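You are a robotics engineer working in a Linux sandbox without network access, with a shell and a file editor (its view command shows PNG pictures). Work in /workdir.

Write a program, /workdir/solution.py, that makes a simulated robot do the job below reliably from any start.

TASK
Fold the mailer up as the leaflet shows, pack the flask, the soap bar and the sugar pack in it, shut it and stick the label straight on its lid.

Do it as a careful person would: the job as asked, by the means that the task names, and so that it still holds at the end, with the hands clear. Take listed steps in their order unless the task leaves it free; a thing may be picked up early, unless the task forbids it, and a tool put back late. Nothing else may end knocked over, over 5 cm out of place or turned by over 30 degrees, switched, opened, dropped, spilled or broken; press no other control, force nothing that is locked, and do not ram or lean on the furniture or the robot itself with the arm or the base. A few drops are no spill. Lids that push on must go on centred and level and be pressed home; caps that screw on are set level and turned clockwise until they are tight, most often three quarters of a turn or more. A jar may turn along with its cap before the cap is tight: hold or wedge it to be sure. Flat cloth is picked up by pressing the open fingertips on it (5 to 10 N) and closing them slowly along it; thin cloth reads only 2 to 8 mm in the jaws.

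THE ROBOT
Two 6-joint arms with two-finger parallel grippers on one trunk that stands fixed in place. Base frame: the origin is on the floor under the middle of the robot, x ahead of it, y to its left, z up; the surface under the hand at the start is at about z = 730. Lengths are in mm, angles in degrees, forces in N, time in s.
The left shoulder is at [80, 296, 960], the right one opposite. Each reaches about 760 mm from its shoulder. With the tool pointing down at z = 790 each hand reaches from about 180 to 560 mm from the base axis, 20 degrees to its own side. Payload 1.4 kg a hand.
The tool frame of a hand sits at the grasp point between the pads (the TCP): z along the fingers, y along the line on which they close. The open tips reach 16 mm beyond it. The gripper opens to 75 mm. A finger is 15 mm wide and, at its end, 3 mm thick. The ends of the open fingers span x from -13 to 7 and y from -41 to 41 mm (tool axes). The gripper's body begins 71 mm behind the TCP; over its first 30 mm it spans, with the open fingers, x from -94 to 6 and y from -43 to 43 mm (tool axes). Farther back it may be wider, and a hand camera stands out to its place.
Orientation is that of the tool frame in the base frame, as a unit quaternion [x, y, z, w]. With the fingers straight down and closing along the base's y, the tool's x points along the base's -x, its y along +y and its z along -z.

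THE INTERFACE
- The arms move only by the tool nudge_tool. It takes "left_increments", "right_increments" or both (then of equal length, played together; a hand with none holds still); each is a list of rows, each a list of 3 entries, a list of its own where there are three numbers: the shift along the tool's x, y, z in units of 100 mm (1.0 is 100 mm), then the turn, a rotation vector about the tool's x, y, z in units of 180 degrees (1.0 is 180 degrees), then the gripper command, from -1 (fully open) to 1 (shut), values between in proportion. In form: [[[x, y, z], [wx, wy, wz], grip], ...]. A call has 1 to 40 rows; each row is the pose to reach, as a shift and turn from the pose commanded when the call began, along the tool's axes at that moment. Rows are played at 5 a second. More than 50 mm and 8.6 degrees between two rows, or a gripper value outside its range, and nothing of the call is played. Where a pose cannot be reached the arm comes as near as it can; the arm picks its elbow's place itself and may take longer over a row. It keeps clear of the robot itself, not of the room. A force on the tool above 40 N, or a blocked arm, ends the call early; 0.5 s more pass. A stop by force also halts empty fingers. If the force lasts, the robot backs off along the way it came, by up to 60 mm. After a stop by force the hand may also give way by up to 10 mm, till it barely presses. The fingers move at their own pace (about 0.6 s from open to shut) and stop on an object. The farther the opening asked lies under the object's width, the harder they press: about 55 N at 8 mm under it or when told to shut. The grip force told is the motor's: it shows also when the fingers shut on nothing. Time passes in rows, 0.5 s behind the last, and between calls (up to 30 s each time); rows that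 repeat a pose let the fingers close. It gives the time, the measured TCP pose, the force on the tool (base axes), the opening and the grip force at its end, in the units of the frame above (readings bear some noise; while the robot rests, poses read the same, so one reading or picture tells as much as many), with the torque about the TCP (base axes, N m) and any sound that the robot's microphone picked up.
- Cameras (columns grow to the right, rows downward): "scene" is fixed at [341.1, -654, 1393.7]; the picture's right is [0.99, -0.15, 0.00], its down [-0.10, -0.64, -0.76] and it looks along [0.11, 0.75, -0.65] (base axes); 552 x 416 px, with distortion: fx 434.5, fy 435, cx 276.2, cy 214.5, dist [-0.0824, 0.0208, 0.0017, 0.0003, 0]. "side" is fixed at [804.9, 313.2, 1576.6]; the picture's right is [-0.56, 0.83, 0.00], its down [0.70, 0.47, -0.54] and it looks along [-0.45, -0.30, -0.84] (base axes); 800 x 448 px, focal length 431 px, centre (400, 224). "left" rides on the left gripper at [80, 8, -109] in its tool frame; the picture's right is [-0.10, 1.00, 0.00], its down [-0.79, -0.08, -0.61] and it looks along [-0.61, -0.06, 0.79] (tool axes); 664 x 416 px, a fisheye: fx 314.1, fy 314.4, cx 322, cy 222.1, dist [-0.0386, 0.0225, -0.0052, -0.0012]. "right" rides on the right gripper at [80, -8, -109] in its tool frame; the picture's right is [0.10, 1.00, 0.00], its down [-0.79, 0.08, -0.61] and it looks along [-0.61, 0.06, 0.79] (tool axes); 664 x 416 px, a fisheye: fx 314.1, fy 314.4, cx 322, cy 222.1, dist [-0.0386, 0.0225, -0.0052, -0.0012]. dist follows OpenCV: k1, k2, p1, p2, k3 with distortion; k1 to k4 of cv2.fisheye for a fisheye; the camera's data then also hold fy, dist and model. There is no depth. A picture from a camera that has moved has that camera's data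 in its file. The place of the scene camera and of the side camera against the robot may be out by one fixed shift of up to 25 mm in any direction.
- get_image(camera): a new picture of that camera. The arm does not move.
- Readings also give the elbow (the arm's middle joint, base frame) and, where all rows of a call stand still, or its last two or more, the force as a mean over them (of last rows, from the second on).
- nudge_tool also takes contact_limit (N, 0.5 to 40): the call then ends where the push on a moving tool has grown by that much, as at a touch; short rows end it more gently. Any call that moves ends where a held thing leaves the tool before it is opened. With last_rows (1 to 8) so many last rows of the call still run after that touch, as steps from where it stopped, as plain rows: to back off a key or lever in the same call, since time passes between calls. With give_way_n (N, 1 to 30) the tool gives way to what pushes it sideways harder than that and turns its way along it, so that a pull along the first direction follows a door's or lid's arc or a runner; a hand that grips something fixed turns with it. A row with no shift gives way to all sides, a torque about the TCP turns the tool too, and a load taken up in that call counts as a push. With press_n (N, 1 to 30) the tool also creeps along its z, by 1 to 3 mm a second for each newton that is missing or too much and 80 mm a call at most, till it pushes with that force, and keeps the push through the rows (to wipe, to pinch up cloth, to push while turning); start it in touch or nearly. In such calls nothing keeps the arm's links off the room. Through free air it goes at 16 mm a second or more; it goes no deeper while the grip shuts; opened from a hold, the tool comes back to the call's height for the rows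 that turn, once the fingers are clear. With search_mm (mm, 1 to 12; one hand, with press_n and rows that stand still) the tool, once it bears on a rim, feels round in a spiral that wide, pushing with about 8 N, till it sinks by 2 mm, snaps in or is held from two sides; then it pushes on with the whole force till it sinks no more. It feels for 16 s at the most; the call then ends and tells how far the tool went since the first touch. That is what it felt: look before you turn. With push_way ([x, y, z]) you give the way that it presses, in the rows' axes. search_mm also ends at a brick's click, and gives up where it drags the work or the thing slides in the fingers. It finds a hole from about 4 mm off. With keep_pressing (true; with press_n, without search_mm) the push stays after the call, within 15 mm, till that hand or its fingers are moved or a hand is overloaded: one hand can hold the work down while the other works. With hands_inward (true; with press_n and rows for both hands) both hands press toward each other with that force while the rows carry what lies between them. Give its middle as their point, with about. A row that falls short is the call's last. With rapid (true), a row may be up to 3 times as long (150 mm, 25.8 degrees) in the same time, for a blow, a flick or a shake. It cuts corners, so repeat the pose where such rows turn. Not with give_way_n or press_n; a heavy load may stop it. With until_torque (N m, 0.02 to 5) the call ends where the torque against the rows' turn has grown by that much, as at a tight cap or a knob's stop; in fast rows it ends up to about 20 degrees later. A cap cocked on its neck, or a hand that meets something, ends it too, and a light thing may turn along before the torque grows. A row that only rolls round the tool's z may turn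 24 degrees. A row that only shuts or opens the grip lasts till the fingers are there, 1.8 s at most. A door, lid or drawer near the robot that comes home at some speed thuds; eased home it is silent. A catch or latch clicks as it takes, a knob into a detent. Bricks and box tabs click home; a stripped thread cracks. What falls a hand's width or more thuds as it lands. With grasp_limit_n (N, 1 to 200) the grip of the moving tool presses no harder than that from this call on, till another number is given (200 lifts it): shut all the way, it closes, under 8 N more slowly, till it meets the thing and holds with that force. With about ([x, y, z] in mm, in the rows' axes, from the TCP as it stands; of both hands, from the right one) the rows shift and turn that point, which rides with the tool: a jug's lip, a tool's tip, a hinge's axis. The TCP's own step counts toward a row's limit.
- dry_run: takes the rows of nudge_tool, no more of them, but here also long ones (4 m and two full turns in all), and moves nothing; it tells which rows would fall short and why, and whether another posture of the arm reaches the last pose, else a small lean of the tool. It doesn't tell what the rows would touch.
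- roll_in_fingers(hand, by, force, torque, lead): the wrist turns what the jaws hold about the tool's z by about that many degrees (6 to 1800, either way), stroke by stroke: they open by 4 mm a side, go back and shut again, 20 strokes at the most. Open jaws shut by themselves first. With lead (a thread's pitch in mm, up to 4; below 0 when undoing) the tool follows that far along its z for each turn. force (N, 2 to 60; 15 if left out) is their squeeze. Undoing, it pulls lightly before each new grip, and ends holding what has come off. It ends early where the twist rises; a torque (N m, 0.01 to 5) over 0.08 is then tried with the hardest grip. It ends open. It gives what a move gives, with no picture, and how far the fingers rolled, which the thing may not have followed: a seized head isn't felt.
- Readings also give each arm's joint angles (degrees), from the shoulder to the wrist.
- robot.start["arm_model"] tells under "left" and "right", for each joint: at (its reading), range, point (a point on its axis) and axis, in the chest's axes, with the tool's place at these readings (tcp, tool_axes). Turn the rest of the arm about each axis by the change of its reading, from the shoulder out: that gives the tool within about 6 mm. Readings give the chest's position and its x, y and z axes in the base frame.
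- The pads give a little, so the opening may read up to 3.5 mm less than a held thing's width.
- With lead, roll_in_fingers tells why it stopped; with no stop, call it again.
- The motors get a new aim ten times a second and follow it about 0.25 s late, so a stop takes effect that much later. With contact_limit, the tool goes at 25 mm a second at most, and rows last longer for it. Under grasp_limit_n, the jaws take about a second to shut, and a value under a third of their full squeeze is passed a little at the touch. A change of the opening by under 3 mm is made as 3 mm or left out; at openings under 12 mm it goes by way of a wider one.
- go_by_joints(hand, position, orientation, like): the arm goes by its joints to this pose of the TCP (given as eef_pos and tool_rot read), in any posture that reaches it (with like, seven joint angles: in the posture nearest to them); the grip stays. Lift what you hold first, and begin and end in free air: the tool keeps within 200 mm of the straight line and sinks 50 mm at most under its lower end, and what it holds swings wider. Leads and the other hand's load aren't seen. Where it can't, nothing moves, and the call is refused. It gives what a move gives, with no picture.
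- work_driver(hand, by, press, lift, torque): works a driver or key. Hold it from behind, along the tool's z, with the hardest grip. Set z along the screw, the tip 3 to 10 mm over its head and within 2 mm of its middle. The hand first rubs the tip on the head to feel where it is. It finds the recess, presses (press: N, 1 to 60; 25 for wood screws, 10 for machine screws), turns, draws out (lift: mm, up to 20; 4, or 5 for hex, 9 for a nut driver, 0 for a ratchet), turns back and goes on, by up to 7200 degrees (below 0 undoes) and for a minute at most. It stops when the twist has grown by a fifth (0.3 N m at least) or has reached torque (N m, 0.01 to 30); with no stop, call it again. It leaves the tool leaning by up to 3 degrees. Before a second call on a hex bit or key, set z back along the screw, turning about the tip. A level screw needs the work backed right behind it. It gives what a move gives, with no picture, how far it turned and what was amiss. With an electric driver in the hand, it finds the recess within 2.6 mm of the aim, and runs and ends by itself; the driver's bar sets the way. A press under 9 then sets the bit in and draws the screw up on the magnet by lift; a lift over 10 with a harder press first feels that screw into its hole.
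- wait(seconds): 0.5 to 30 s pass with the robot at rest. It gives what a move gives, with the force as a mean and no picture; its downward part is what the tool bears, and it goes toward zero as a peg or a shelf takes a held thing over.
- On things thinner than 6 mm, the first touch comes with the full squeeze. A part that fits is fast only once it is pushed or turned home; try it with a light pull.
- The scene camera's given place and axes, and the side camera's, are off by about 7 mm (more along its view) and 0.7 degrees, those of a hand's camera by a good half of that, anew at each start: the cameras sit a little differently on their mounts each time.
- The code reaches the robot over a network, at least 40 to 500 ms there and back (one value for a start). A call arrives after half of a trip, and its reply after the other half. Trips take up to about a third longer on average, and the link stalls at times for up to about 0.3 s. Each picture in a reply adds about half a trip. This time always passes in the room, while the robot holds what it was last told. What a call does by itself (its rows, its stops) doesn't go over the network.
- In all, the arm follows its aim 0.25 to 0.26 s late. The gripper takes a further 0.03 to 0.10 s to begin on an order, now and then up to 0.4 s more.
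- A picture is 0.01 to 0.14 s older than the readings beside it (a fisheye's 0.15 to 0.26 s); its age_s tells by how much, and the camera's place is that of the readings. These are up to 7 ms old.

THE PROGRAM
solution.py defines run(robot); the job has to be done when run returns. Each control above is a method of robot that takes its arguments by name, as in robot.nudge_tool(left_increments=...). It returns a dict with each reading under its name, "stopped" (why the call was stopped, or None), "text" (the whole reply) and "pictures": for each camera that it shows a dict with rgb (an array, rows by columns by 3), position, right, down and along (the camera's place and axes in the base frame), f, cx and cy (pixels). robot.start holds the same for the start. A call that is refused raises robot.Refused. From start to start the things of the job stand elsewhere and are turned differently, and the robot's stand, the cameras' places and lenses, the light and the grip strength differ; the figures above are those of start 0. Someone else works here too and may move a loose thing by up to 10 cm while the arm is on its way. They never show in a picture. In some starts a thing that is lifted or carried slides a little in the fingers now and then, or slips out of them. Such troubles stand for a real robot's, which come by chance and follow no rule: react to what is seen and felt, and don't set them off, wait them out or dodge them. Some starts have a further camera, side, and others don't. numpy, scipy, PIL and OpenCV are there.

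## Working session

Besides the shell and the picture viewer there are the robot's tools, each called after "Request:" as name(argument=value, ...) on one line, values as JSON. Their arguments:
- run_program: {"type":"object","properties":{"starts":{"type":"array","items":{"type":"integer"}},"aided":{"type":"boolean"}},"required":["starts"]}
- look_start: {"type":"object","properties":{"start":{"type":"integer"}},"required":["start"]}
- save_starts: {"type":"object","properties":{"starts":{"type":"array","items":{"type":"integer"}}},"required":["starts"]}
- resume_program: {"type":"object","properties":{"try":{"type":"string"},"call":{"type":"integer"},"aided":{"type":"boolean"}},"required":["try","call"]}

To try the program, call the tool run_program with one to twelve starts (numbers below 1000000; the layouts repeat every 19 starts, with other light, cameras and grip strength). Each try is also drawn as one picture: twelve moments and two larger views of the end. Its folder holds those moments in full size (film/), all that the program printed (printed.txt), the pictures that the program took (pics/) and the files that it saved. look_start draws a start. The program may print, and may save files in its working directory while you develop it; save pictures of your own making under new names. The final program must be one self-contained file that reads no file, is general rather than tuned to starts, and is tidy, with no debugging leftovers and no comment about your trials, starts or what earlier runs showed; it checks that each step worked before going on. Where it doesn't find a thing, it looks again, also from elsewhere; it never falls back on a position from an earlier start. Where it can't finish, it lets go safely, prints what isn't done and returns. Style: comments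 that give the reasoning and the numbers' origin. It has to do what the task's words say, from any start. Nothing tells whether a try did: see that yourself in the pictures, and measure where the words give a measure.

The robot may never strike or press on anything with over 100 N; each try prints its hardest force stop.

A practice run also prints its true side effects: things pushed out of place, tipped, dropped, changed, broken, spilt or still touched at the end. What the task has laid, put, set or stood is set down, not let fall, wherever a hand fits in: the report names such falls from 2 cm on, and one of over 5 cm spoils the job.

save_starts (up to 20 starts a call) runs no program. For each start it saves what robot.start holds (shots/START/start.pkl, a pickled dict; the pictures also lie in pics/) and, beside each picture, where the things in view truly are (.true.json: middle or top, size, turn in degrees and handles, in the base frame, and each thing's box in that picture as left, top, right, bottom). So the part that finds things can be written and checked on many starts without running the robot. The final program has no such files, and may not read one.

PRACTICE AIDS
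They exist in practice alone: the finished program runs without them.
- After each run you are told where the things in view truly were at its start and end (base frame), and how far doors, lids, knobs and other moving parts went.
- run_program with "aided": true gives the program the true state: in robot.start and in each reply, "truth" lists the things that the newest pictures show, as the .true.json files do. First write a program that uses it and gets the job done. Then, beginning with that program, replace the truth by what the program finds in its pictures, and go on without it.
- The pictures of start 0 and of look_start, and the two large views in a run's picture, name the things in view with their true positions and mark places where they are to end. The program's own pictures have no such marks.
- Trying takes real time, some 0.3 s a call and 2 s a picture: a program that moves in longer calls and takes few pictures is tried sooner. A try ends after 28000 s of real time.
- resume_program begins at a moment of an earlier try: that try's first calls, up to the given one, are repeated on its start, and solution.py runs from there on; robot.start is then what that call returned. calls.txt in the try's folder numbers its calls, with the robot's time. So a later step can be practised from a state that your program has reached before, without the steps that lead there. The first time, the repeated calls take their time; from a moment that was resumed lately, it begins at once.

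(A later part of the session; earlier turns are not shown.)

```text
truly, at the start (base frame, mm): mailer middle [236.0, -50.0, 731.0], turned -100.0 degrees; flask middle [293.0, 355.0, 740.0], turned 125.0 degrees; mailer inside top [240.0, -51.0, 733.0], turned -100.0 degrees; soap bar middle [430.0, 192.0, 740.0], turned -173.0 degrees; sugar pack middle [452.0, 344.0, 740.0], turned 125.0 degrees; label middle [375.0, -287.0, 805.0], turned -125.0 degrees; mailer back wall middle [326.0, -66.0, 731.0], turned to -0.0 degrees (shut 90.0, open 0.0); mailer front wall middle [147.0, -34.0, 731.0], turned to 0.0 degrees (shut 90.0, open 0.0); mailer left outer wall middle [260.0, 83.0, 731.0], turned to -0.0 degrees (shut 90.0, open 0.0); mailer left back ear middle [346.0, 58.0, 731.0], turned to 0.0 degrees (shut 90.0, open 0.0); mailer lid middle [413.0, -82.0, 731.0], turned to -0.0 degrees (shut 90.0, open 0.0); mailer right outer wall middle [212.0, -183.0, 731.0], turned to -0.0 degrees (shut 90.0, open 0.0); mailer right back ear middle [302.0, -190.0, 731.0], turned to 0.0 degrees (shut 90.0, open 0.0); mailer left wall top middle [266.0, 117.0, 731.0], turned to 0.0 degrees (shut 90.0, open 0.0); mailer left front ear middle [171.0, 90.0, 731.0], turned to -0.0 degrees (shut 90.0, open 0.0); mailer left lid wing middle [434.0, 31.0, 731.0], turned to 0.0 degrees (shut 90.0, open 0.0)
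truly, at the end (base frame, mm): mailer middle [392.0, 32.0, 731.0], turned -84.0 degrees; flask middle [303.0, 386.0, 740.0], turned 125.0 degrees; mailer inside top [396.0, 33.0, 733.0], turned -84.0 degrees; soap bar middle [553.0, 286.0, 740.0], turned -176.0 degrees; sugar pack middle [452.0, 344.0, 740.0], turned 125.0 degrees; label middle [375.0, -287.0, 805.0], turned -125.0 degrees; mailer right back ear middle [458.0, -62.0, 771.0], turned to 89.2 degrees (shut 90.0, open 0.0); mailer left back ear middle [437.0, 143.0, 771.0], turned to 78.7 degrees (shut 90.0, open 0.0); mailer left outer wall middle [378.0, 159.0, 751.0], turned to 39.1 degrees (shut 90.0, open 0.0); mailer right outer wall middle [406.0, -101.0, 738.0], turned to 12.3 degrees (shut 90.0, open 0.0); mailer left inner wall middle [376.0, 175.0, 805.0], turned to 57.3 degrees (shut 90.0, open 0.0); mailer left front ear middle [344.0, 122.0, 765.0], turned to 102.1 degrees (shut 90.0, open 0.0); mailer right front ear middle [365.0, -74.0, 765.0], turned to 83.9 degrees (shut 90.0, open 0.0); mailer right inner wall middle [410.0, -139.0, 782.0], turned to 9.4 degrees (shut 90.0, open 0.0); mailer left wall top middle [375.0, 185.0, 774.0], turned to 17.6 degrees (shut 90.0, open 0.0); mailer right wall top middle [409.0, -133.0, 748.0], turned to 58.8 degrees (shut 90.0, open 0.0)
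truly, parts that move: mailer back wall turns from 90 (shut) to 0 (open) degrees: -0 at the start, -0.2 to 88.4 on the way, 52.3 at the end; mailer front wall turns from 90 (shut) to 0 (open) degrees: 0 at the start, 0 to 141.9 on the way, 82.3 at the end; mailer left outer wall turns from 90 (shut) to 0 (open) degrees: -0 at the start, -0.1 to 97.1 on the way, 39.1 at the end; mailer left back ear turns from 90 (shut) to 0 (open) degrees: 0 at the start, 0 to 162.6 on the way, 78.7 at the end; mailer lid turns from 90 (shut) to 0 (open) degrees: -0 at the start, -0.4 to 0.7 on the way, -0.4 at the end; mailer right outer wall turns from 90 (shut) to 0 (open) degrees: -0 at the start, -0 to 81.7 on the way, 12.3 at the end; mailer right back ear turns from 90 (shut) to 0 (open) degrees: 0 at the start, 0 to 166.6 on the way, 89.2 at the end; mailer left wall top turns from 90 (shut) to 0 (open) degrees: 0 at the start, -9.1 to 99.8 on the way, 17.6 at the end

start 105: the program ran to its end; ended at 503 s after 209 calls; force stops 0; side effects: none; picture: runs/101_start105/film.png
truly, at the start (base frame, mm): mailer middle [388.0, 133.0, 731.0], turned -85.0 degrees; flask middle [510.0, 386.0, 740.0], turned 2.0 degrees; mailer inside top [392.0, 133.0, 733.0], turned -85.0 degrees; soap bar middle [648.0, 418.0, 740.0], turned -75.0 degrees; sugar pack middle [582.0, 526.0, 740.0], turned -6.0 degrees; label middle [456.0, -204.0, 805.0], turned -100.0 degrees; mailer right front ear middle [310.0, 0.0, 731.0], turned to -0.0 degrees (shut 90.0, open 0.0); mailer front wall middle [298.0, 125.0, 731.0], turned to 0.0 degrees (shut 90.0, open 0.0); mailer right outer wall middle [400.0, -1.0, 731.0], turned to -0.0 degrees (shut 90.0, open 0.0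); mailer right wall top middle [403.0, -36.0, 731.0], turned to 0.0 degrees (shut 90.0, open 0.0); mailer right inner wall middle [406.0, -70.0, 731.0], turned to 0.0 degrees (shut 90.0, open 0.0); mailer right back ear middle [488.0, 15.0, 731.0], turned to 0.0 degrees (shut 90.0, open 0.0); mailer left front ear middle [289.0, 251.0, 731.0], turned to -0.0 degrees (shut 90.0, open 0.0); mailer back wall middle [479.0, 141.0, 731.0], turned to -0.0 degrees (shut 90.0, open 0.0); mailer left outer wall middle [377.0, 268.0, 731.0], turned to -0.0 degrees (shut 90.0, open 0.0); mailer left inner wall middle [371.0, 336.0, 731.0], turned to 0.0 degrees (shut 90.0, open 0.0)
truly, at the end (base frame, mm): mailer middle [388.0, 133.0, 731.0], turned -85.0 degrees; flask middle [510.0, 386.0, 740.0], turned 2.0 degrees; mailer inside top [392.0, 133.0, 733.0], turned -85.0 degrees; soap bar middle [648.0, 418.0, 740.0], turned -75.0 degrees; sugar pack middle [582.0, 526.0, 740.0], turned -6.0 degrees; label middle [456.0, -204.0, 805.0], turned -100.0 degrees; label feeder middle [515.0, -215.0, 767.0], turned -100.0 degrees; mailer right inner wall middle [406.0, -70.0, 731.0], turned to 0.0 degrees (shut 90.0, open 0.0); mailer right wall top middle [403.0, -36.0, 731.0], turned to 0.0 degrees (shut 90.0, open 0.0); mailer right outer wall middle [400.0, -1.0, 731.0], turned to -0.0 degrees (shut 90.0, open 0.0); mailer left inner wall middle [371.0, 336.0, 731.0], turned to 0.0 degrees (shut 90.0, open 0.0); mailer left wall top middle [374.0, 302.0, 731.0], turned to 0.0 degrees (shut 90.0, open 0.0); mailer right back ear middle [488.0, 15.0, 731.0], turned to 0.0 degrees (shut 90.0, open 0.0); mailer right front ear middle [310.0, 0.0, 731.0], turned to -0.0 degrees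 (shut 90.0, open 0.0); mailer left front ear middle [289.0, 251.0, 731.0], turned to -0.0 degrees (shut 90.0, open 0.0); mailer left outer wall middle [377.0, 268.0, 731.0], turned to -0.0 degrees (shut 90.0, open 0.0)
truly, parts that move: mailer right front ear turns from 90 (shut) to 0 (open) degrees: -0 at the start, -0 to -0 on the way, -0 at the end; mailer front wall turns from 90 (shut) to 0 (open) degrees: 0 at the start, 0 to 0 on the way, 0 at the end; mailer right outer wall turns from 90 (shut) to 0 (open) degrees: -0 at the start, -0 to -0 on the way, -0 at the end; mailer right wall top turns from 90 (shut) to 0 (open) degrees: 0 at the start, 0 to 0 on the way, 0 at the end; mailer right inner wall turns from 90 (shut) to 0 (open) degrees: 0 at the start, 0 to 0 on the way, 0 at the end; mailer right back ear turns from 90 (shut) to 0 (open) degrees: 0 at the start, 0 to 0 on the way, 0 at the end; mailer left front ear turns from 90 (shut) to 0 (open) degrees: -0 at the start, -0 to -0 on the way, -0 at the end; mailer back wall turns from 90 (shut) to 0 (open) degrees: -0 at the start, -0 to -0 on the way, -0 at the end

start 107: the program ran to its end; ended at 2104 s after 803 calls; force stops 0; side effects: none; picture: runs/101_start107/film.png
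truly, at the start (base frame, mm): mailer middle [333.0, 29.0, 731.0], turned -96.0 degrees; flask middle [311.0, 352.0, 740.0], turned 73.0 degrees; mailer inside top [337.0, 28.0, 733.0], turned -96.0 degrees; soap bar middle [614.0, 364.0, 740.0], turned 105.0 degrees; sugar pack middle [465.0, 290.0, 740.0], turned -25.0 degrees; label middle [519.0, -341.0, 805.0], turned -88.0 degrees; mailer right front ear middle [231.0, -87.0, 731.0], turned to -0.0 degrees (shut 90.0, open 0.0); mailer right outer wall middle [318.0, -106.0, 731.0], turned to -0.0 degrees (shut 90.0, open 0.0); mailer right wall top middle [315.0, -140.0, 731.0], turned to 0.0 degrees (shut 90.0, open 0.0); mailer front wall middle [243.0, 38.0, 731.0], turned to 0.0 degrees (shut 90.0, open 0.0); mailer right inner wall middle [311.0, -174.0, 731.0], turned to 0.0 degrees (shut 90.0, open 0.0); mailer right back ear middle [408.0, -106.0, 731.0], turned to 0.0 degrees (shut 90.0, open 0.0); mailer back wall middle [423.0, 19.0, 731.0], turned to -0.0 degrees (shut 90.0, open 0.0); mailer left front ear middle [258.0, 163.0, 731.0], turned to -0.0 degrees (shut 90.0, open 0.0); mailer left outer wall middle [347.0, 163.0, 731.0], turned to -0.0 degrees (shut 90.0, open 0.0); mailer right lid wing middle [500.0, -105.0, 731.0], turned to 0.0 degrees (shut 90.0, open 0.0)
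truly, at the end (base frame, mm): mailer middle [377.0, -8.0, 731.0], turned -96.0 degrees; flask middle [386.0, -10.0, 743.0], turned -6.0 degrees; mailer inside top [381.0, -9.0, 733.0], turned -96.0 degrees; soap bar middle [388.0, -59.0, 743.0], turned 177.0 degrees; sugar pack middle [395.0, 38.0, 743.0], turned -7.0 degrees; label middle [374.0, -20.0, 794.0], turned -96.0 degrees; mailer right wall top middle [367.0, -108.0, 795.0], turned to 81.4 degrees (shut 90.0, open 0.0); label feeder middle [578.0, -338.0, 767.0], turned -88.0 degrees; mailer right outer wall middle [366.0, -111.0, 763.0], turned to 89.6 degrees (shut 90.0, open 0.0); mailer left wall top middle [387.0, 92.0, 795.0], turned to 83.1 degrees (shut 90.0, open 0.0); mailer right front ear middle [334.0, -104.0, 762.0], turned to 89.5 degrees (shut 90.0, open 0.0); mailer right inner wall middle [367.0, -104.0, 765.0], turned to 97.9 degrees (shut 90.0, open 0.0); mailer right back ear middle [399.0, -111.0, 761.0], turned to 89.5 degrees (shut 90.0, open 0.0); mailer right lid wing middle [369.0, -97.0, 769.0], turned to 97.8 degrees (shut 90.0, open 0.0); mailer left front ear middle [354.0, 95.0, 762.0], turned to 89.5 degrees (shut 90.0, open 0.0); mailer left outer wall middle [387.0, 95.0, 763.0], turned to 89.6 degrees (shut 90.0, open 0.0)
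truly, parts that move: mailer right front ear turns from 90 (shut) to 0 (open) degrees: -0 at the start, -11.5 to 172 on the way, 89.5 at the end; mailer right outer wall turns from 90 (shut) to 0 (open) degrees: -0 at the start, -0.2 to 90 on the way, 89.6 at the end; mailer right wall top turns from 90 (shut) to 0 (open) degrees: 0 at the start, -2.9 to 99.6 on the way, 81.4 at the end; mailer front wall turns from 90 (shut) to 0 (open) degrees: 0 at the start, 0 to 141.8 on the way, 89.4 at the end; mailer right inner wall turns from 90 (shut) to 0 (open) degrees: 0 at the start, -0.1 to 113.3 on the way, 97.9 at the end; mailer right back ear turns from 90 (shut) to 0 (open) degrees: 0 at the start, 0 to 172 on the way, 89.5 at the end; mailer back wall turns from 90 (shut) to 0 (open) degrees: -0 at the start, -0.1 to 91.2 on the way, 91 at the end; mailer left front ear turns from 90 (shut) to 0 (open) degrees: -0 at the start, -11.5 to 172 on the way, 89.5 at the end

start 109: the program ran to its end; ended at 1735 s after 694 calls; force stops 0; side effects: none; picture: runs/101_start109/film.png
truly, at the start (base frame, mm): mailer middle [293.0, 25.0, 731.0], turned -83.0 degrees; flask middle [424.0, 407.0, 740.0], turned -174.0 degrees; mailer inside top [297.0, 25.0, 733.0], turned -83.0 degrees; soap bar middle [433.0, 320.0, 740.0], turned -9.0 degrees; sugar pack middle [551.0, 390.0, 740.0], turned -122.0 degrees; label middle [458.0, -243.0, 805.0], turned -107.0 degrees; mailer front wall middle [204.0, 14.0, 731.0], turned to 0.0 degrees (shut 90.0, open 0.0); mailer right outer wall middle [309.0, -109.0, 731.0], turned to -0.0 degrees (shut 90.0, open 0.0); mailer right front ear middle [219.0, -111.0, 731.0], turned to -0.0 degrees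 (shut 90.0, open 0.0); mailer back wall middle [383.0, 35.0, 731.0], turned to -0.0 degrees (shut 90.0, open 0.0); mailer right wall top middle [313.0, -144.0, 731.0], turned to 0.0 degrees (shut 90.0, open 0.0); mailer right back ear middle [396.0, -91.0, 731.0], turned to 0.0 degrees (shut 90.0, open 0.0); mailer left front ear middle [190.0, 140.0, 731.0], turned to -0.0 degrees (shut 90.0, open 0.0); mailer left outer wall middle [278.0, 159.0, 731.0], turned to -0.0 degrees (shut 90.0, open 0.0); mailer right inner wall middle [317.0, -178.0, 731.0], turned to 0.0 degrees (shut 90.0, open 0.0); mailer left inner wall middle [270.0, 227.0, 731.0], turned to 0.0 degrees (shut 90.0, open 0.0)
truly, at the end (base frame, mm): mailer middle [376.0, -7.0, 731.0], turned -93.0 degrees; flask middle [386.0, -10.0, 743.0], turned 177.0 degrees; mailer inside top [380.0, -7.0, 733.0], turned -93.0 degrees; soap bar middle [390.0, -56.0, 743.0], turned -3.0 degrees; sugar pack middle [399.0, 28.0, 757.0], turned 171.0 degrees; label middle [458.0, -243.0, 805.0], turned -107.0 degrees; mailer tuck flap middle [441.0, -10.0, 937.0], turned to -0.0 degrees (shut 90.0, open 0.0); mailer lid middle [438.0, -10.0, 852.0], turned to -1.5 degrees (shut 90.0, open 0.0); mailer front wall middle [317.0, -4.0, 763.0], turned to 89.4 degrees (shut 90.0, open 0.0); mailer right wall top middle [371.0, -107.0, 795.0], turned to 81.8 degrees (shut 90.0, open 0.0); mailer left wall top middle [381.0, 93.0, 795.0], turned to 81.2 degrees (shut 90.0, open 0.0); mailer right lid wing middle [432.0, -125.0, 853.0], turned to 0.2 degrees (shut 90.0, open 0.0); mailer left lid wing middle [443.0, 105.0, 853.0], turned to 0.4 degrees (shut 90.0, open 0.0); mailer right front ear middle [338.0,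 -105.0, 762.0], turned to 89.5 degrees (shut 90.0, open 0.0); mailer right inner wall middle [371.0, -103.0, 764.0], turned to 97.4 degrees (shut 90.0, open 0.0); mailer back wall middle [435.0, -10.0, 763.0], turned to 89.4 degrees (shut 90.0, open 0.0)
truly, parts that move: mailer front wall turns from 90 (shut) to 0 (open) degrees: 0 at the start, 0 to 141.4 on the way, 89.4 at the end; mailer right outer wall turns from 90 (shut) to 0 (open) degrees: -0 at the start, -0.1 to 90.4 on the way, 89.6 at the end; mailer right front ear turns from 90 (shut) to 0 (open) degrees: -0 at the start, -10.7 to 172 on the way, 89.5 at the end; mailer back wall turns from 90 (shut) to 0 (open) degrees: -0 at the start, -0.2 to 89.4 on the way, 89.4 at the end; mailer right wall top turns from 90 (shut) to 0 (open) degrees: 0 at the start, -2.6 to 109.2 on the way, 81.8 at the end; mailer right back ear turns from 90 (shut) to 0 (open) degrees: 0 at the start, 0 to 172 on the way, 89.5 at the end; mailer left front ear turns from 90 (shut) to 0 (open) degrees: -0 at the start, -10.7 to 171.9 on the way, 89.5 at the end; mailer left outer wall turns from 90 (shut) to 0 (open) degrees: -0 at the start, -0.1 to 90.4 on the way, 89.6 at the end

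start 111: the program ran to its end; ended at 2251 s after 945 calls; force stops 1, the hardest at 40 N; side effects: none; picture: runs/101_start111/film.png
truly, at the start (base frame, mm): mailer middle [297.0, -54.0, 731.0], turned -94.0 degrees; flask middle [224.0, 393.0, 740.0], turned -83.0 degrees; mailer inside top [301.0, -55.0, 733.0], turned -94.0 degrees; soap bar middle [386.0, 279.0, 740.0], turned -96.0 degrees; sugar pack middle [275.0, 270.0, 740.0], turned 72.0 degrees; label middle [326.0, -383.0, 805.0], turned -118.0 degrees; mailer left inner wall middle [310.0, 149.0, 731.0], turned to 0.0 degrees (shut 90.0, open 0.0); mailer left wall top middle [308.0, 115.0, 731.0], turned to 0.0 degrees (shut 90.0, open 0.0); mailer left outer wall middle [305.0, 80.0, 731.0], turned to -0.0 degrees (shut 90.0, open 0.0); mailer left back ear middle [394.0, 66.0, 731.0], turned to 0.0 degrees (shut 90.0, open 0.0); mailer front wall middle [207.0, -49.0, 731.0], turned to 0.0 degrees (shut 90.0, open 0.0); mailer left front ear middle [216.0, 77.0, 731.0], turned to -0.0 degrees (shut 90.0, open 0.0); mailer back wall middle [387.0, -60.0, 731.0], turned to -0.0 degrees (shut 90.0, open 0.0); mailer right outer wall middle [288.0, -189.0, 731.0], turned to -0.0 degrees (shut 90.0, open 0.0); mailer right front ear middle [200.0, -175.0, 731.0], turned to -0.0 degrees (shut 90.0, open 0.0); mailer left lid wing middle [484.0, 49.0, 731.0], turned to 0.0 degrees (shut 90.0, open 0.0)
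truly, at the end (base frame, mm): mailer middle [376.0, 11.0, 731.0], turned -88.0 degrees; flask middle [381.0, 12.0, 743.0], turned -179.0 degrees; mailer inside top [380.0, 11.0, 733.0], turned -88.0 degrees; soap bar middle [389.0, -34.0, 743.0], turned 3.0 degrees; sugar pack middle [390.0, 60.0, 743.0], turned -2.0 degrees; label middle [377.0, -5.0, 794.0], turned -89.0 degrees; label feeder middle [379.0, -411.0, 767.0], turned -118.0 degrees; mailer left wall top middle [373.0, 111.0, 795.0], turned to 81.5 degrees (shut 90.0, open 0.0); mailer left outer wall middle [373.0, 115.0, 763.0], turned to 89.6 degrees (shut 90.0, open 0.0); mailer left front ear middle [340.0, 110.0, 762.0], turned to 89.5 degrees (shut 90.0, open 0.0); mailer right wall top middle [379.0, -89.0, 795.0], turned to 80.3 degrees (shut 90.0, open 0.0); mailer left inner wall middle [374.0, 107.0, 765.0], turned to 97.8 degrees (shut 90.0, open 0.0); mailer left lid wing middle [375.0, 101.0, 769.0], turned to 95.1 degrees (shut 90.0, open 0.0); mailer left back ear middle [406.0, 112.0, 761.0], turned to 89.5 degrees (shut 90.0, open 0.0); mailer right front ear middle [346.0, -90.0, 762.0], turned to 89.5 degrees (shut 90.0, open 0.0); mailer right outer wall middle [379.0, -92.0, 763.0], turned to 89.6 degrees (shut 90.0, open 0.0)
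truly, parts that move: mailer left inner wall turns from 90 (shut) to 0 (open) degrees: 0 at the start, 0 to 121.4 on the way, 97.8 at the end; mailer left wall top turns from 90 (shut) to 0 (open) degrees: 0 at the start, -2.7 to 100.3 on the way, 81.5 at the end; mailer left outer wall turns from 90 (shut) to 0 (open) degrees: -0 at the start, -0 to 90.1 on the way, 89.6 at the end; mailer left back ear turns from 90 (shut) to 0 (open) degrees: 0 at the start, 0 to 172 on the way, 89.5 at the end; mailer front wall turns from 90 (shut) to 0 (open) degrees: 0 at the start, 0 to 141.8 on the way, 89.4 at the end; mailer left front ear turns from 90 (shut) to 0 (open) degrees: -0 at the start, -11.5 to 172 on the way, 89.5 at the end; mailer back wall turns from 90 (shut) to 0 (open) degrees: -0 at the start, -0.1 to 91.2 on the way, 90.9 at the end; mailer right outer wall turns from 90 (shut) to 0 (open) degrees: -0 at the start, -0 to 90 on the way, 89.6 at the end

start 112: the program ran to its end; ended at 1991 s after 835 calls; force stops 0; side effects: none; picture: runs/101_start112/film.png
truly, at the start (base frame, mm): mailer middle [272.0, 58.0, 731.0], turned -86.0 degrees; flask middle [428.0, 362.0, 740.0], turned -63.0 degrees; mailer inside top [276.0, 58.0, 733.0], turned -86.0 degrees; soap bar middle [545.0, 387.0, 740.0], turned -166.0 degrees; sugar pack middle [405.0, 496.0, 740.0], turned 137.0 degrees; label middle [462.0, -276.0, 805.0], turned -110.0 degrees; mailer right outer wall middle [282.0, -77.0, 731.0], turned to -0.0 degrees (shut 90.0, open 0.0); mailer right wall top middle [284.0, -111.0, 731.0], turned to 0.0 degrees (shut 90.0, open 0.0); mailer right front ear middle [192.0, -75.0, 731.0], turned to -0.0 degrees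 (shut 90.0, open 0.0); mailer right back ear middle [370.0, -61.0, 731.0], turned to 0.0 degrees (shut 90.0, open 0.0); mailer front wall middle [182.0, 51.0, 731.0], turned to -0.0 degrees (shut 90.0, open 0.0); mailer back wall middle [362.0, 65.0, 731.0], turned to -0.0 degrees (shut 90.0, open 0.0); mailer right inner wall middle [287.0, -146.0, 731.0], turned to 0.0 degrees (shut 90.0, open 0.0); mailer left inner wall middle [257.0, 262.0, 731.0], turned to 0.0 degrees (shut 90.0, open 0.0); mailer left back ear middle [351.0, 190.0, 731.0], turned to 0.0 degrees (shut 90.0, open 0.0); mailer left wall top middle [259.0, 227.0, 731.0], turned to 0.0 degrees (shut 90.0, open 0.0)
truly, at the end (base frame, mm): mailer middle [355.0, 23.0, 731.0], turned -92.0 degrees; flask middle [354.0, 23.0, 743.0], turned 2.0 degrees; mailer inside top [359.0, 23.0, 733.0], turned -92.0 degrees; soap bar middle [369.0, -23.0, 743.0], turned 180.0 degrees; sugar pack middle [371.0, 73.0, 743.0], turned 177.0 degrees; label middle [356.0, 5.0, 794.0], turned -92.0 degrees; label feeder middle [518.0, -297.0, 767.0], turned -110.0 degrees; mailer left wall top middle [358.0, 123.0, 795.0], turned to 82.2 degrees (shut 90.0, open 0.0); mailer left front ear middle [325.0, 124.0, 762.0], turned to 89.5 degrees (shut 90.0, open 0.0); mailer left outer wall middle [358.0, 126.0, 763.0], turned to 89.6 degrees (shut 90.0, open 0.0); mailer left inner wall middle [358.0, 119.0, 764.0], turned to 97.1 degrees (shut 90.0, open 0.0); mailer left lid wing middle [359.0, 112.0, 769.0], turned to 98.0 degrees (shut 90.0, open 0.0); mailer left back ear middle [390.0, 122.0, 761.0], turned to 89.5 degrees (shut 90.0, open 0.0); mailer right wall top middle [353.0, -77.0, 795.0], turned to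 82.6 degrees (shut 90.0, open 0.0); mailer right outer wall middle [352.0, -81.0, 763.0], turned to 89.6 degrees (shut 90.0, open 0.0); mailer right front ear middle [320.0, -76.0, 762.0], turned to 89.5 degrees (shut 90.0, open 0.0)
truly, parts that move: mailer right outer wall turns from 90 (shut) to 0 (open) degrees: -0 at the start, -0.1 to 89.8 on the way, 89.6 at the end; mailer right wall top turns from 90 (shut) to 0 (open) degrees: 0 at the start, -3 to 114.2 on the way, 82.6 at the end; mailer right front ear turns from 90 (shut) to 0 (open) degrees: -0 at the start, -10.6 to 172 on the way, 89.5 at the end; mailer right back ear turns from 90 (shut) to 0 (open) degrees: 0 at the start, 0 to 170.9 on the way, 89.5 at the end; mailer front wall turns from 90 (shut) to 0 (open) degrees: -0 at the start, -0 to 141.3 on the way, 89.4 at the end; mailer back wall turns from 90 (shut) to 0 (open) degrees: -0 at the start, -0 to 91.2 on the way, 90.9 at the end; mailer right inner wall turns from 90 (shut) to 0 (open) degrees: 0 at the start, -4.9 to 120.6 on the way, 96.7 at the end; mailer left inner wall turns from 90 (shut) to 0 (open) degrees: 0 at the start, -0.1 to 120 on the way, 97.1 at the end
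```

```bash
cd /workdir && cp -r src old/src_101 && grep -H "Trouble\|GIVEN\|Error" runs/101_start*/log.txt | cut -c1-220
```

```text
runs/101_start101/log.txt:[894] Trouble with raising the back wall and rolling the left side: the tabs of the left side do not click home
runs/101_start101/log.txt:[910] Trouble with raising the back wall and rolling the left side: the mailer cannot be made out
runs/101_start101/log.txt:[926] Trouble with raising the back wall and rolling the left side: the mailer cannot be made out
runs/101_start101/log.txt:[963] Trouble with raising the back wall and rolling the left side: the left hand has no hold on the card
runs/101_start101/log.txt:[1027] Trouble with rolling the left side: the left inner wall has not come down
runs/101_start101/log.txt:[1146] Trouble with rolling the left side: the left inner wall has not come down
runs/101_start101/log.txt:[1269] Trouble with rolling the left side: the left inner wall has not come down
runs/101_start101/log.txt:[1387] Trouble with raising the back wall and rolling the left side: the tabs of the left side do not click home
runs/101_start101/log.txt:[1427] Trouble with raising the back wall and rolling the left side: the mailer cannot be made out
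runs/101_start101/log.txt:[1427] GIVEN UP 11
runs/101_start102/log.txt:[555] Trouble with packing the flask: the left hand was stopped in row 6 (left hand): the held thing left the tool
runs/101_start103/log.txt:[518] Trouble with raising the back wall and rolling the left side: the left hand has no hold on the card
runs/101_start103/log.txt:[568] Trouble with raising the back wall and rolling the left side: the left hand has no hold on the card
runs/101_start103/log.txt:[680] Trouble with rolling the left side: the left inner wall has not come down
runs/101_start103/log.txt:[693] Trouble with rolling the left side: the mailer cannot be made out
runs/101_start103/log.txt:[701] Trouble with raising the back wall and rolling the left side: the mailer cannot be made out
runs/101_start103/log.txt:[752] Trouble with raising the back wall and rolling the left side: the left hand has no hold on the card
runs/101_start103/log.txt:[794] Trouble with raising the back wall and rolling the left side: the back panel stands at only 43 degrees
runs/101_start103/log.txt:[840] Trouble with raising the back wall and rolling the left side: the left hand has no hold on the card
runs/101_start103/log.txt:[840] GIVEN UP 11
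runs/101_start105/log.txt:[39] Trouble with finding the mailer: the right camera does not make out the mailer
runs/101_start105/log.txt:[73] Trouble with finding the mailer: the right camera does not make out the mailer
runs/101_start105/log.txt:[107] Trouble with finding the mailer: the right camera does not make out the mailer
runs/101_start105/log.txt:[141] Trouble with finding the mailer: the right camera does not make out the mailer
runs/101_start105/log.txt:[175] Trouble with finding the mailer: the right camera does not make out the mailer
runs/101_start105/log.txt:[209] Trouble with finding the mailer: the right camera does not make out the mailer
runs/101_start105/log.txt:[209] GIVEN UP 0
runs/101_start109/log.txt:[614] Trouble with drawing the goods together: the sugar pack is not to be seen in the box
runs/101_start109/log.txt:[630] Trouble with drawing the goods together: the sugar pack is not to be seen in the box
runs/101_start109/log.txt:[646] Trouble with drawing the goods together: the sugar pack is not to be seen in the box
runs/101_start109/log.txt:[662] Trouble with drawing the goods together: the sugar pack is not to be seen in the box
runs/101_start109/log.txt:[678] Trouble with drawing the goods together: the sugar pack is not to be seen in the box
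runs/101_start109/log.txt:[694] Trouble with drawing the goods together: the sugar pack is not to be seen in the box
runs/101_start109/log.txt:[694] GIVEN UP 16
runs/101_start111/log.txt:[405] Trouble with raising the front wall: the front panel does not stay up
runs/101_start114/log.txt:[1013] Trouble with raising the back wall and rolling the left side: the tabs of the left side do not click home
runs/101_start114/log.txt:[1028] Trouble with raising the back wall and rolling the left side: the mailer cannot be made out
runs/101_start114/log.txt:[1044] Trouble with raising the back wall and rolling the left side: the mailer cannot be made out
runs/101_start114/log.txt:[1081] Trouble with raising the back wall and rolling the left side: the left hand has no hold on the card
runs/101_start114/log.txt:[1128] Trouble with raising the back wall and rolling the left side: the left hand has no hold on the card
runs/101_start114/log.txt:[1177] Trouble with raising the back wall and rolling the left side: the right hand has no hold on the card
runs/101_start114/log.txt:[1177] GIVEN UP 11
runs/101_start96/log.txt:[145] Trouble with creasing the right back ear: the left hand was stopped in row 8 (left hand): the force on the tool passed its limit at 40 N (the readings are from after the stop)
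```

```bash
cd /workdir && cat /tmp/sl.py; wc -l src/*.py; grep -n "^def \|^class \|    def " src/fold.py
```

```text
import sys,re
for l in open(f'/workdir/runs/{sys.argv[1]}/log.txt'):
    l=l.rstrip(); l=re.sub(r' (lbe|rbe|bw|llw|rlw|lfe|rfe|liw|riw|lwt|rwt|low|row)=[-\d.]+','',l); l=re.sub(r'\s+',' ',l); l=re.sub(r'(\d)\.\d?(?=[ \],]|$)',r'\1',l).replace(', 731','').replace('[ ','[').replace(' ]',']')
    print(l[:170])
   122 src/arm.py
   102 src/base.py
   341 src/bot.py
    67 src/cam.py
    70 src/dev.py
   123 src/find.py
   632 src/fold.py
   348 src/job.py
   119 src/model.py
   416 src/pack.py
   120 src/shape.py
   250 src/track.py
  2710 total
12:def side_angles(side, angles):
16:def sprung(peak):
21:class Folder(Bot):
24:    def at(self, p, R, point=TIP):
28:    def dwell(self):
32:    def against(self, name, angles, spot, R):
41:    def prise_pose(self, name, along, way, pitch, behind, tilt, opening, height=2):
48:    def prise_plan(self, name, peak, tilt, tighter=0):
78:    def prise_options(self, name):
85:    def rate_prise(self, name, peak, card, hand, along, way, pitch, tilt):
96:    def prise(self, name, peak, tighter=0, outwards=0):
104:        def place(*state):
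122:    def fold_flat(self, name, least, peak):
139:    def pinch_pose(self, name, spot, heading, flip, angles=None):
146:    def pinch(self, hand, place, opening=40, force=55, back=65, aside=0, push=None):
157:    def check_hold(self, hand):
160:    def let_go(self, hand, opening=35, back=65, up=0):
167:    def hold_front(self, holders, places, move=np.eye(4), card_then=None, pitches=(34, 26, 18)):
170:        def place(hand, X, pitch):
174:        def rating(*option):
184:    def set_front(self):
187:        def swing(angle):
200:    def hold_ear(self, move):
204:        def place(hand, side, slant, flip):
208:        def rating(*option):
222:    def fold_front_ear(self, side):
226:        def path(bearing, pitch, lean):
230:        def rating(*option):
243:    def swing_side(self, side, opening, start, *stops):
249:        def place(pitch, X, *angles):
252:        def first():
255:        def rating(pitch):
286:    def raise_side(self, side):
291:    def break_top(self, side):
298:    def raise_back(self, holder, site):
305:            def place(slant, ear, angle):
308:            def rating(slant, ear):
323:    def side_pose(self, side, Y, Z, pitch):
327:    def hold_back_ear(self, side):
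329:        def rating(pitch):
337:    def hold_side(self, side):
339:        def rating(*option):
347:    def draw_down(self, side, Y):
364:    def roll_path(self, side, pitch, Y):
373:    def roll(self, side):
374:        def rating(*option):
389:    def press_tabs(self, side, forces, clicks):
400:    def regrip(self, side, T, force):
405:    def seat(self, side, T, clicks):
412:    def press_home(self, side, X, clicks):
414:        def place(lean, bearing, Z=66):
417:        def rating(*option):
427:    def close_side(self, side, clicks):
430:        def stays():
460:    def lid_pose(self, spot, heading, flip, ahead=0):
464:    def hold_lid(self, hand):
468:        def place(height, slope, flip):
471:        def rating(*option):
484:    def fold_flap(self, hand, name, grips, way, peak=None, give=0):
489:        def place(along, heading, flip, beyond, ahead, opening=width):
494:        def rating(*grip):
518:    def turn_tuck(self, hand):
522:        def place(pitch, angle):
525:        def rating(pitch):
536:    def fold_tuck(self, hand):
541:    def fold_wing(self, side, give):
556:    def back_up(self, hand):
558:        def place(lean, pitch, Y=72, Z=48):
561:        def rating(*option):
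570:    def shut(self, hand, steps):
575:        def jaws(pitch, lean, opening):
580:        def spot(name, beyond, lid, tuck=0):
583:        def place(pitch, lid, tuck, lean, opening):
587:        def pressing(pitch, lid, lean):
591:        def first(pitch):
596:        def rating(pitch):
600:        def felt(tip):
```

```bash
cd /workdir && python3 /tmp/sl.py 101_start103 | cut -c1-200 | awk 'NR>=1' | grep -n "" | sed -n '1,400p' | awk -F'[][]' '$2>=440 && $2<=570'
```

```text
75:[443] look l 252 lo~25 lt~64 li~19 WRONG lt64/58 li5/14 M[317, 7, 732] -84 t0 fw=83
76:[445] DONE 9 crease_end 7s
77:[445] site 323 49 -84 c0
78:[445] front wall left 65 34 0
79:[457] front wall left 72 34 1
80:[463] right front ear 90 30 0 0
81:[469] look r 279 rfe~99 M[328, 37, 732] -87 t0 fw=83
82:[469] right side 10 0
83:[480] look r 266 off[-3 9 3] ro~37 rt~0 ri~38 M[328, 37, 732] -87 t0 fw=83
84:[498] look r 252 ro~25 rt~64 ri~19 WRONG ro13/21 lt64/58 li5/14 M[328, 37, 732] -87 t0 fw=83
85:[500] DONE 10 crease_end 8s
86:[500] site 375 48 -84 c0
87:[501] right back ear 0 90 1
88:[503] look r 201 WRONG ro14/21 lt64/58 li5/14 M[328, 37, 732] -87 t0 fw=83
89:[509] look s 148 off[-22 1 -5] ba~51 rbe~90 WRONG ro14/19 lt64/58 li5/14 M[368, 35] -86 t0 fw=83 l=-0
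90:[509] left back ear 46 90 0
91:[511] look l 0 M[368, 35] -86 t0 fw=83
92:[518] Trouble with raising the back wall and rolling the left side: the left hand has no hold on the card
93:[533] look ls 107 off[6 20 3] ba~49 lfe~98 lbe~87 lo~19 WRONG ba47/23 ro13/18 lt64/58 li-0/14 M[359, 37, 743] -88 t11 fw=83
94:[538] look rs 138 off[4 13 3] ba~47 lfe~98 lbe~87 lo~20 WRONG ba10/23 lt64/58 ri-5/9 li-2/14 M[359, 37, 743] -88 t11 fw=83
95:[538] site 363 50 -85 c0
96:[538] front wall left 65 34 1
97:[541] look l 156 off[-2 15 2] WRONG ba12/23 lt64/58 ri-6/9 li-1/14 M[359, 37, 743] -88 t11 fw=83
98:[550] look ls 170 off[-4 18 3] WRONG ba12/22 fr85/76 lt64/58 ri-6/9 li-1/14 M[357, 35, 742] -88 t10 fw=75
99:[551] right back ear 0 90 1
100:[553] look r 162 off[-5 15 3] WRONG ba12/22 fr85/76 ro24/18 lt64/58 ri-7/9 li-2/14 M[357, 35, 742] -88 t10 fw=75
101:[559] look s 140 off[-24 4 -5] ba~51 rbe~90 WRONG fr85/76 ro24/18 lt64/58 ri-7/9 li-2/14 M[364, 35] -88 t0 fw=75 l=0
102:[559] left back ear 46 90 0
103:[561] look l 0 M[365, 35] -88 t0 fw=75
104:[564] look slr 270 WRONG ro24/18 lt64/58 ri-7/9 li-2/14 M[365, 35] -88 t0 fw=75
105:[568] Trouble with raising the back wall and rolling the left side: the left hand has no hold on the card
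```

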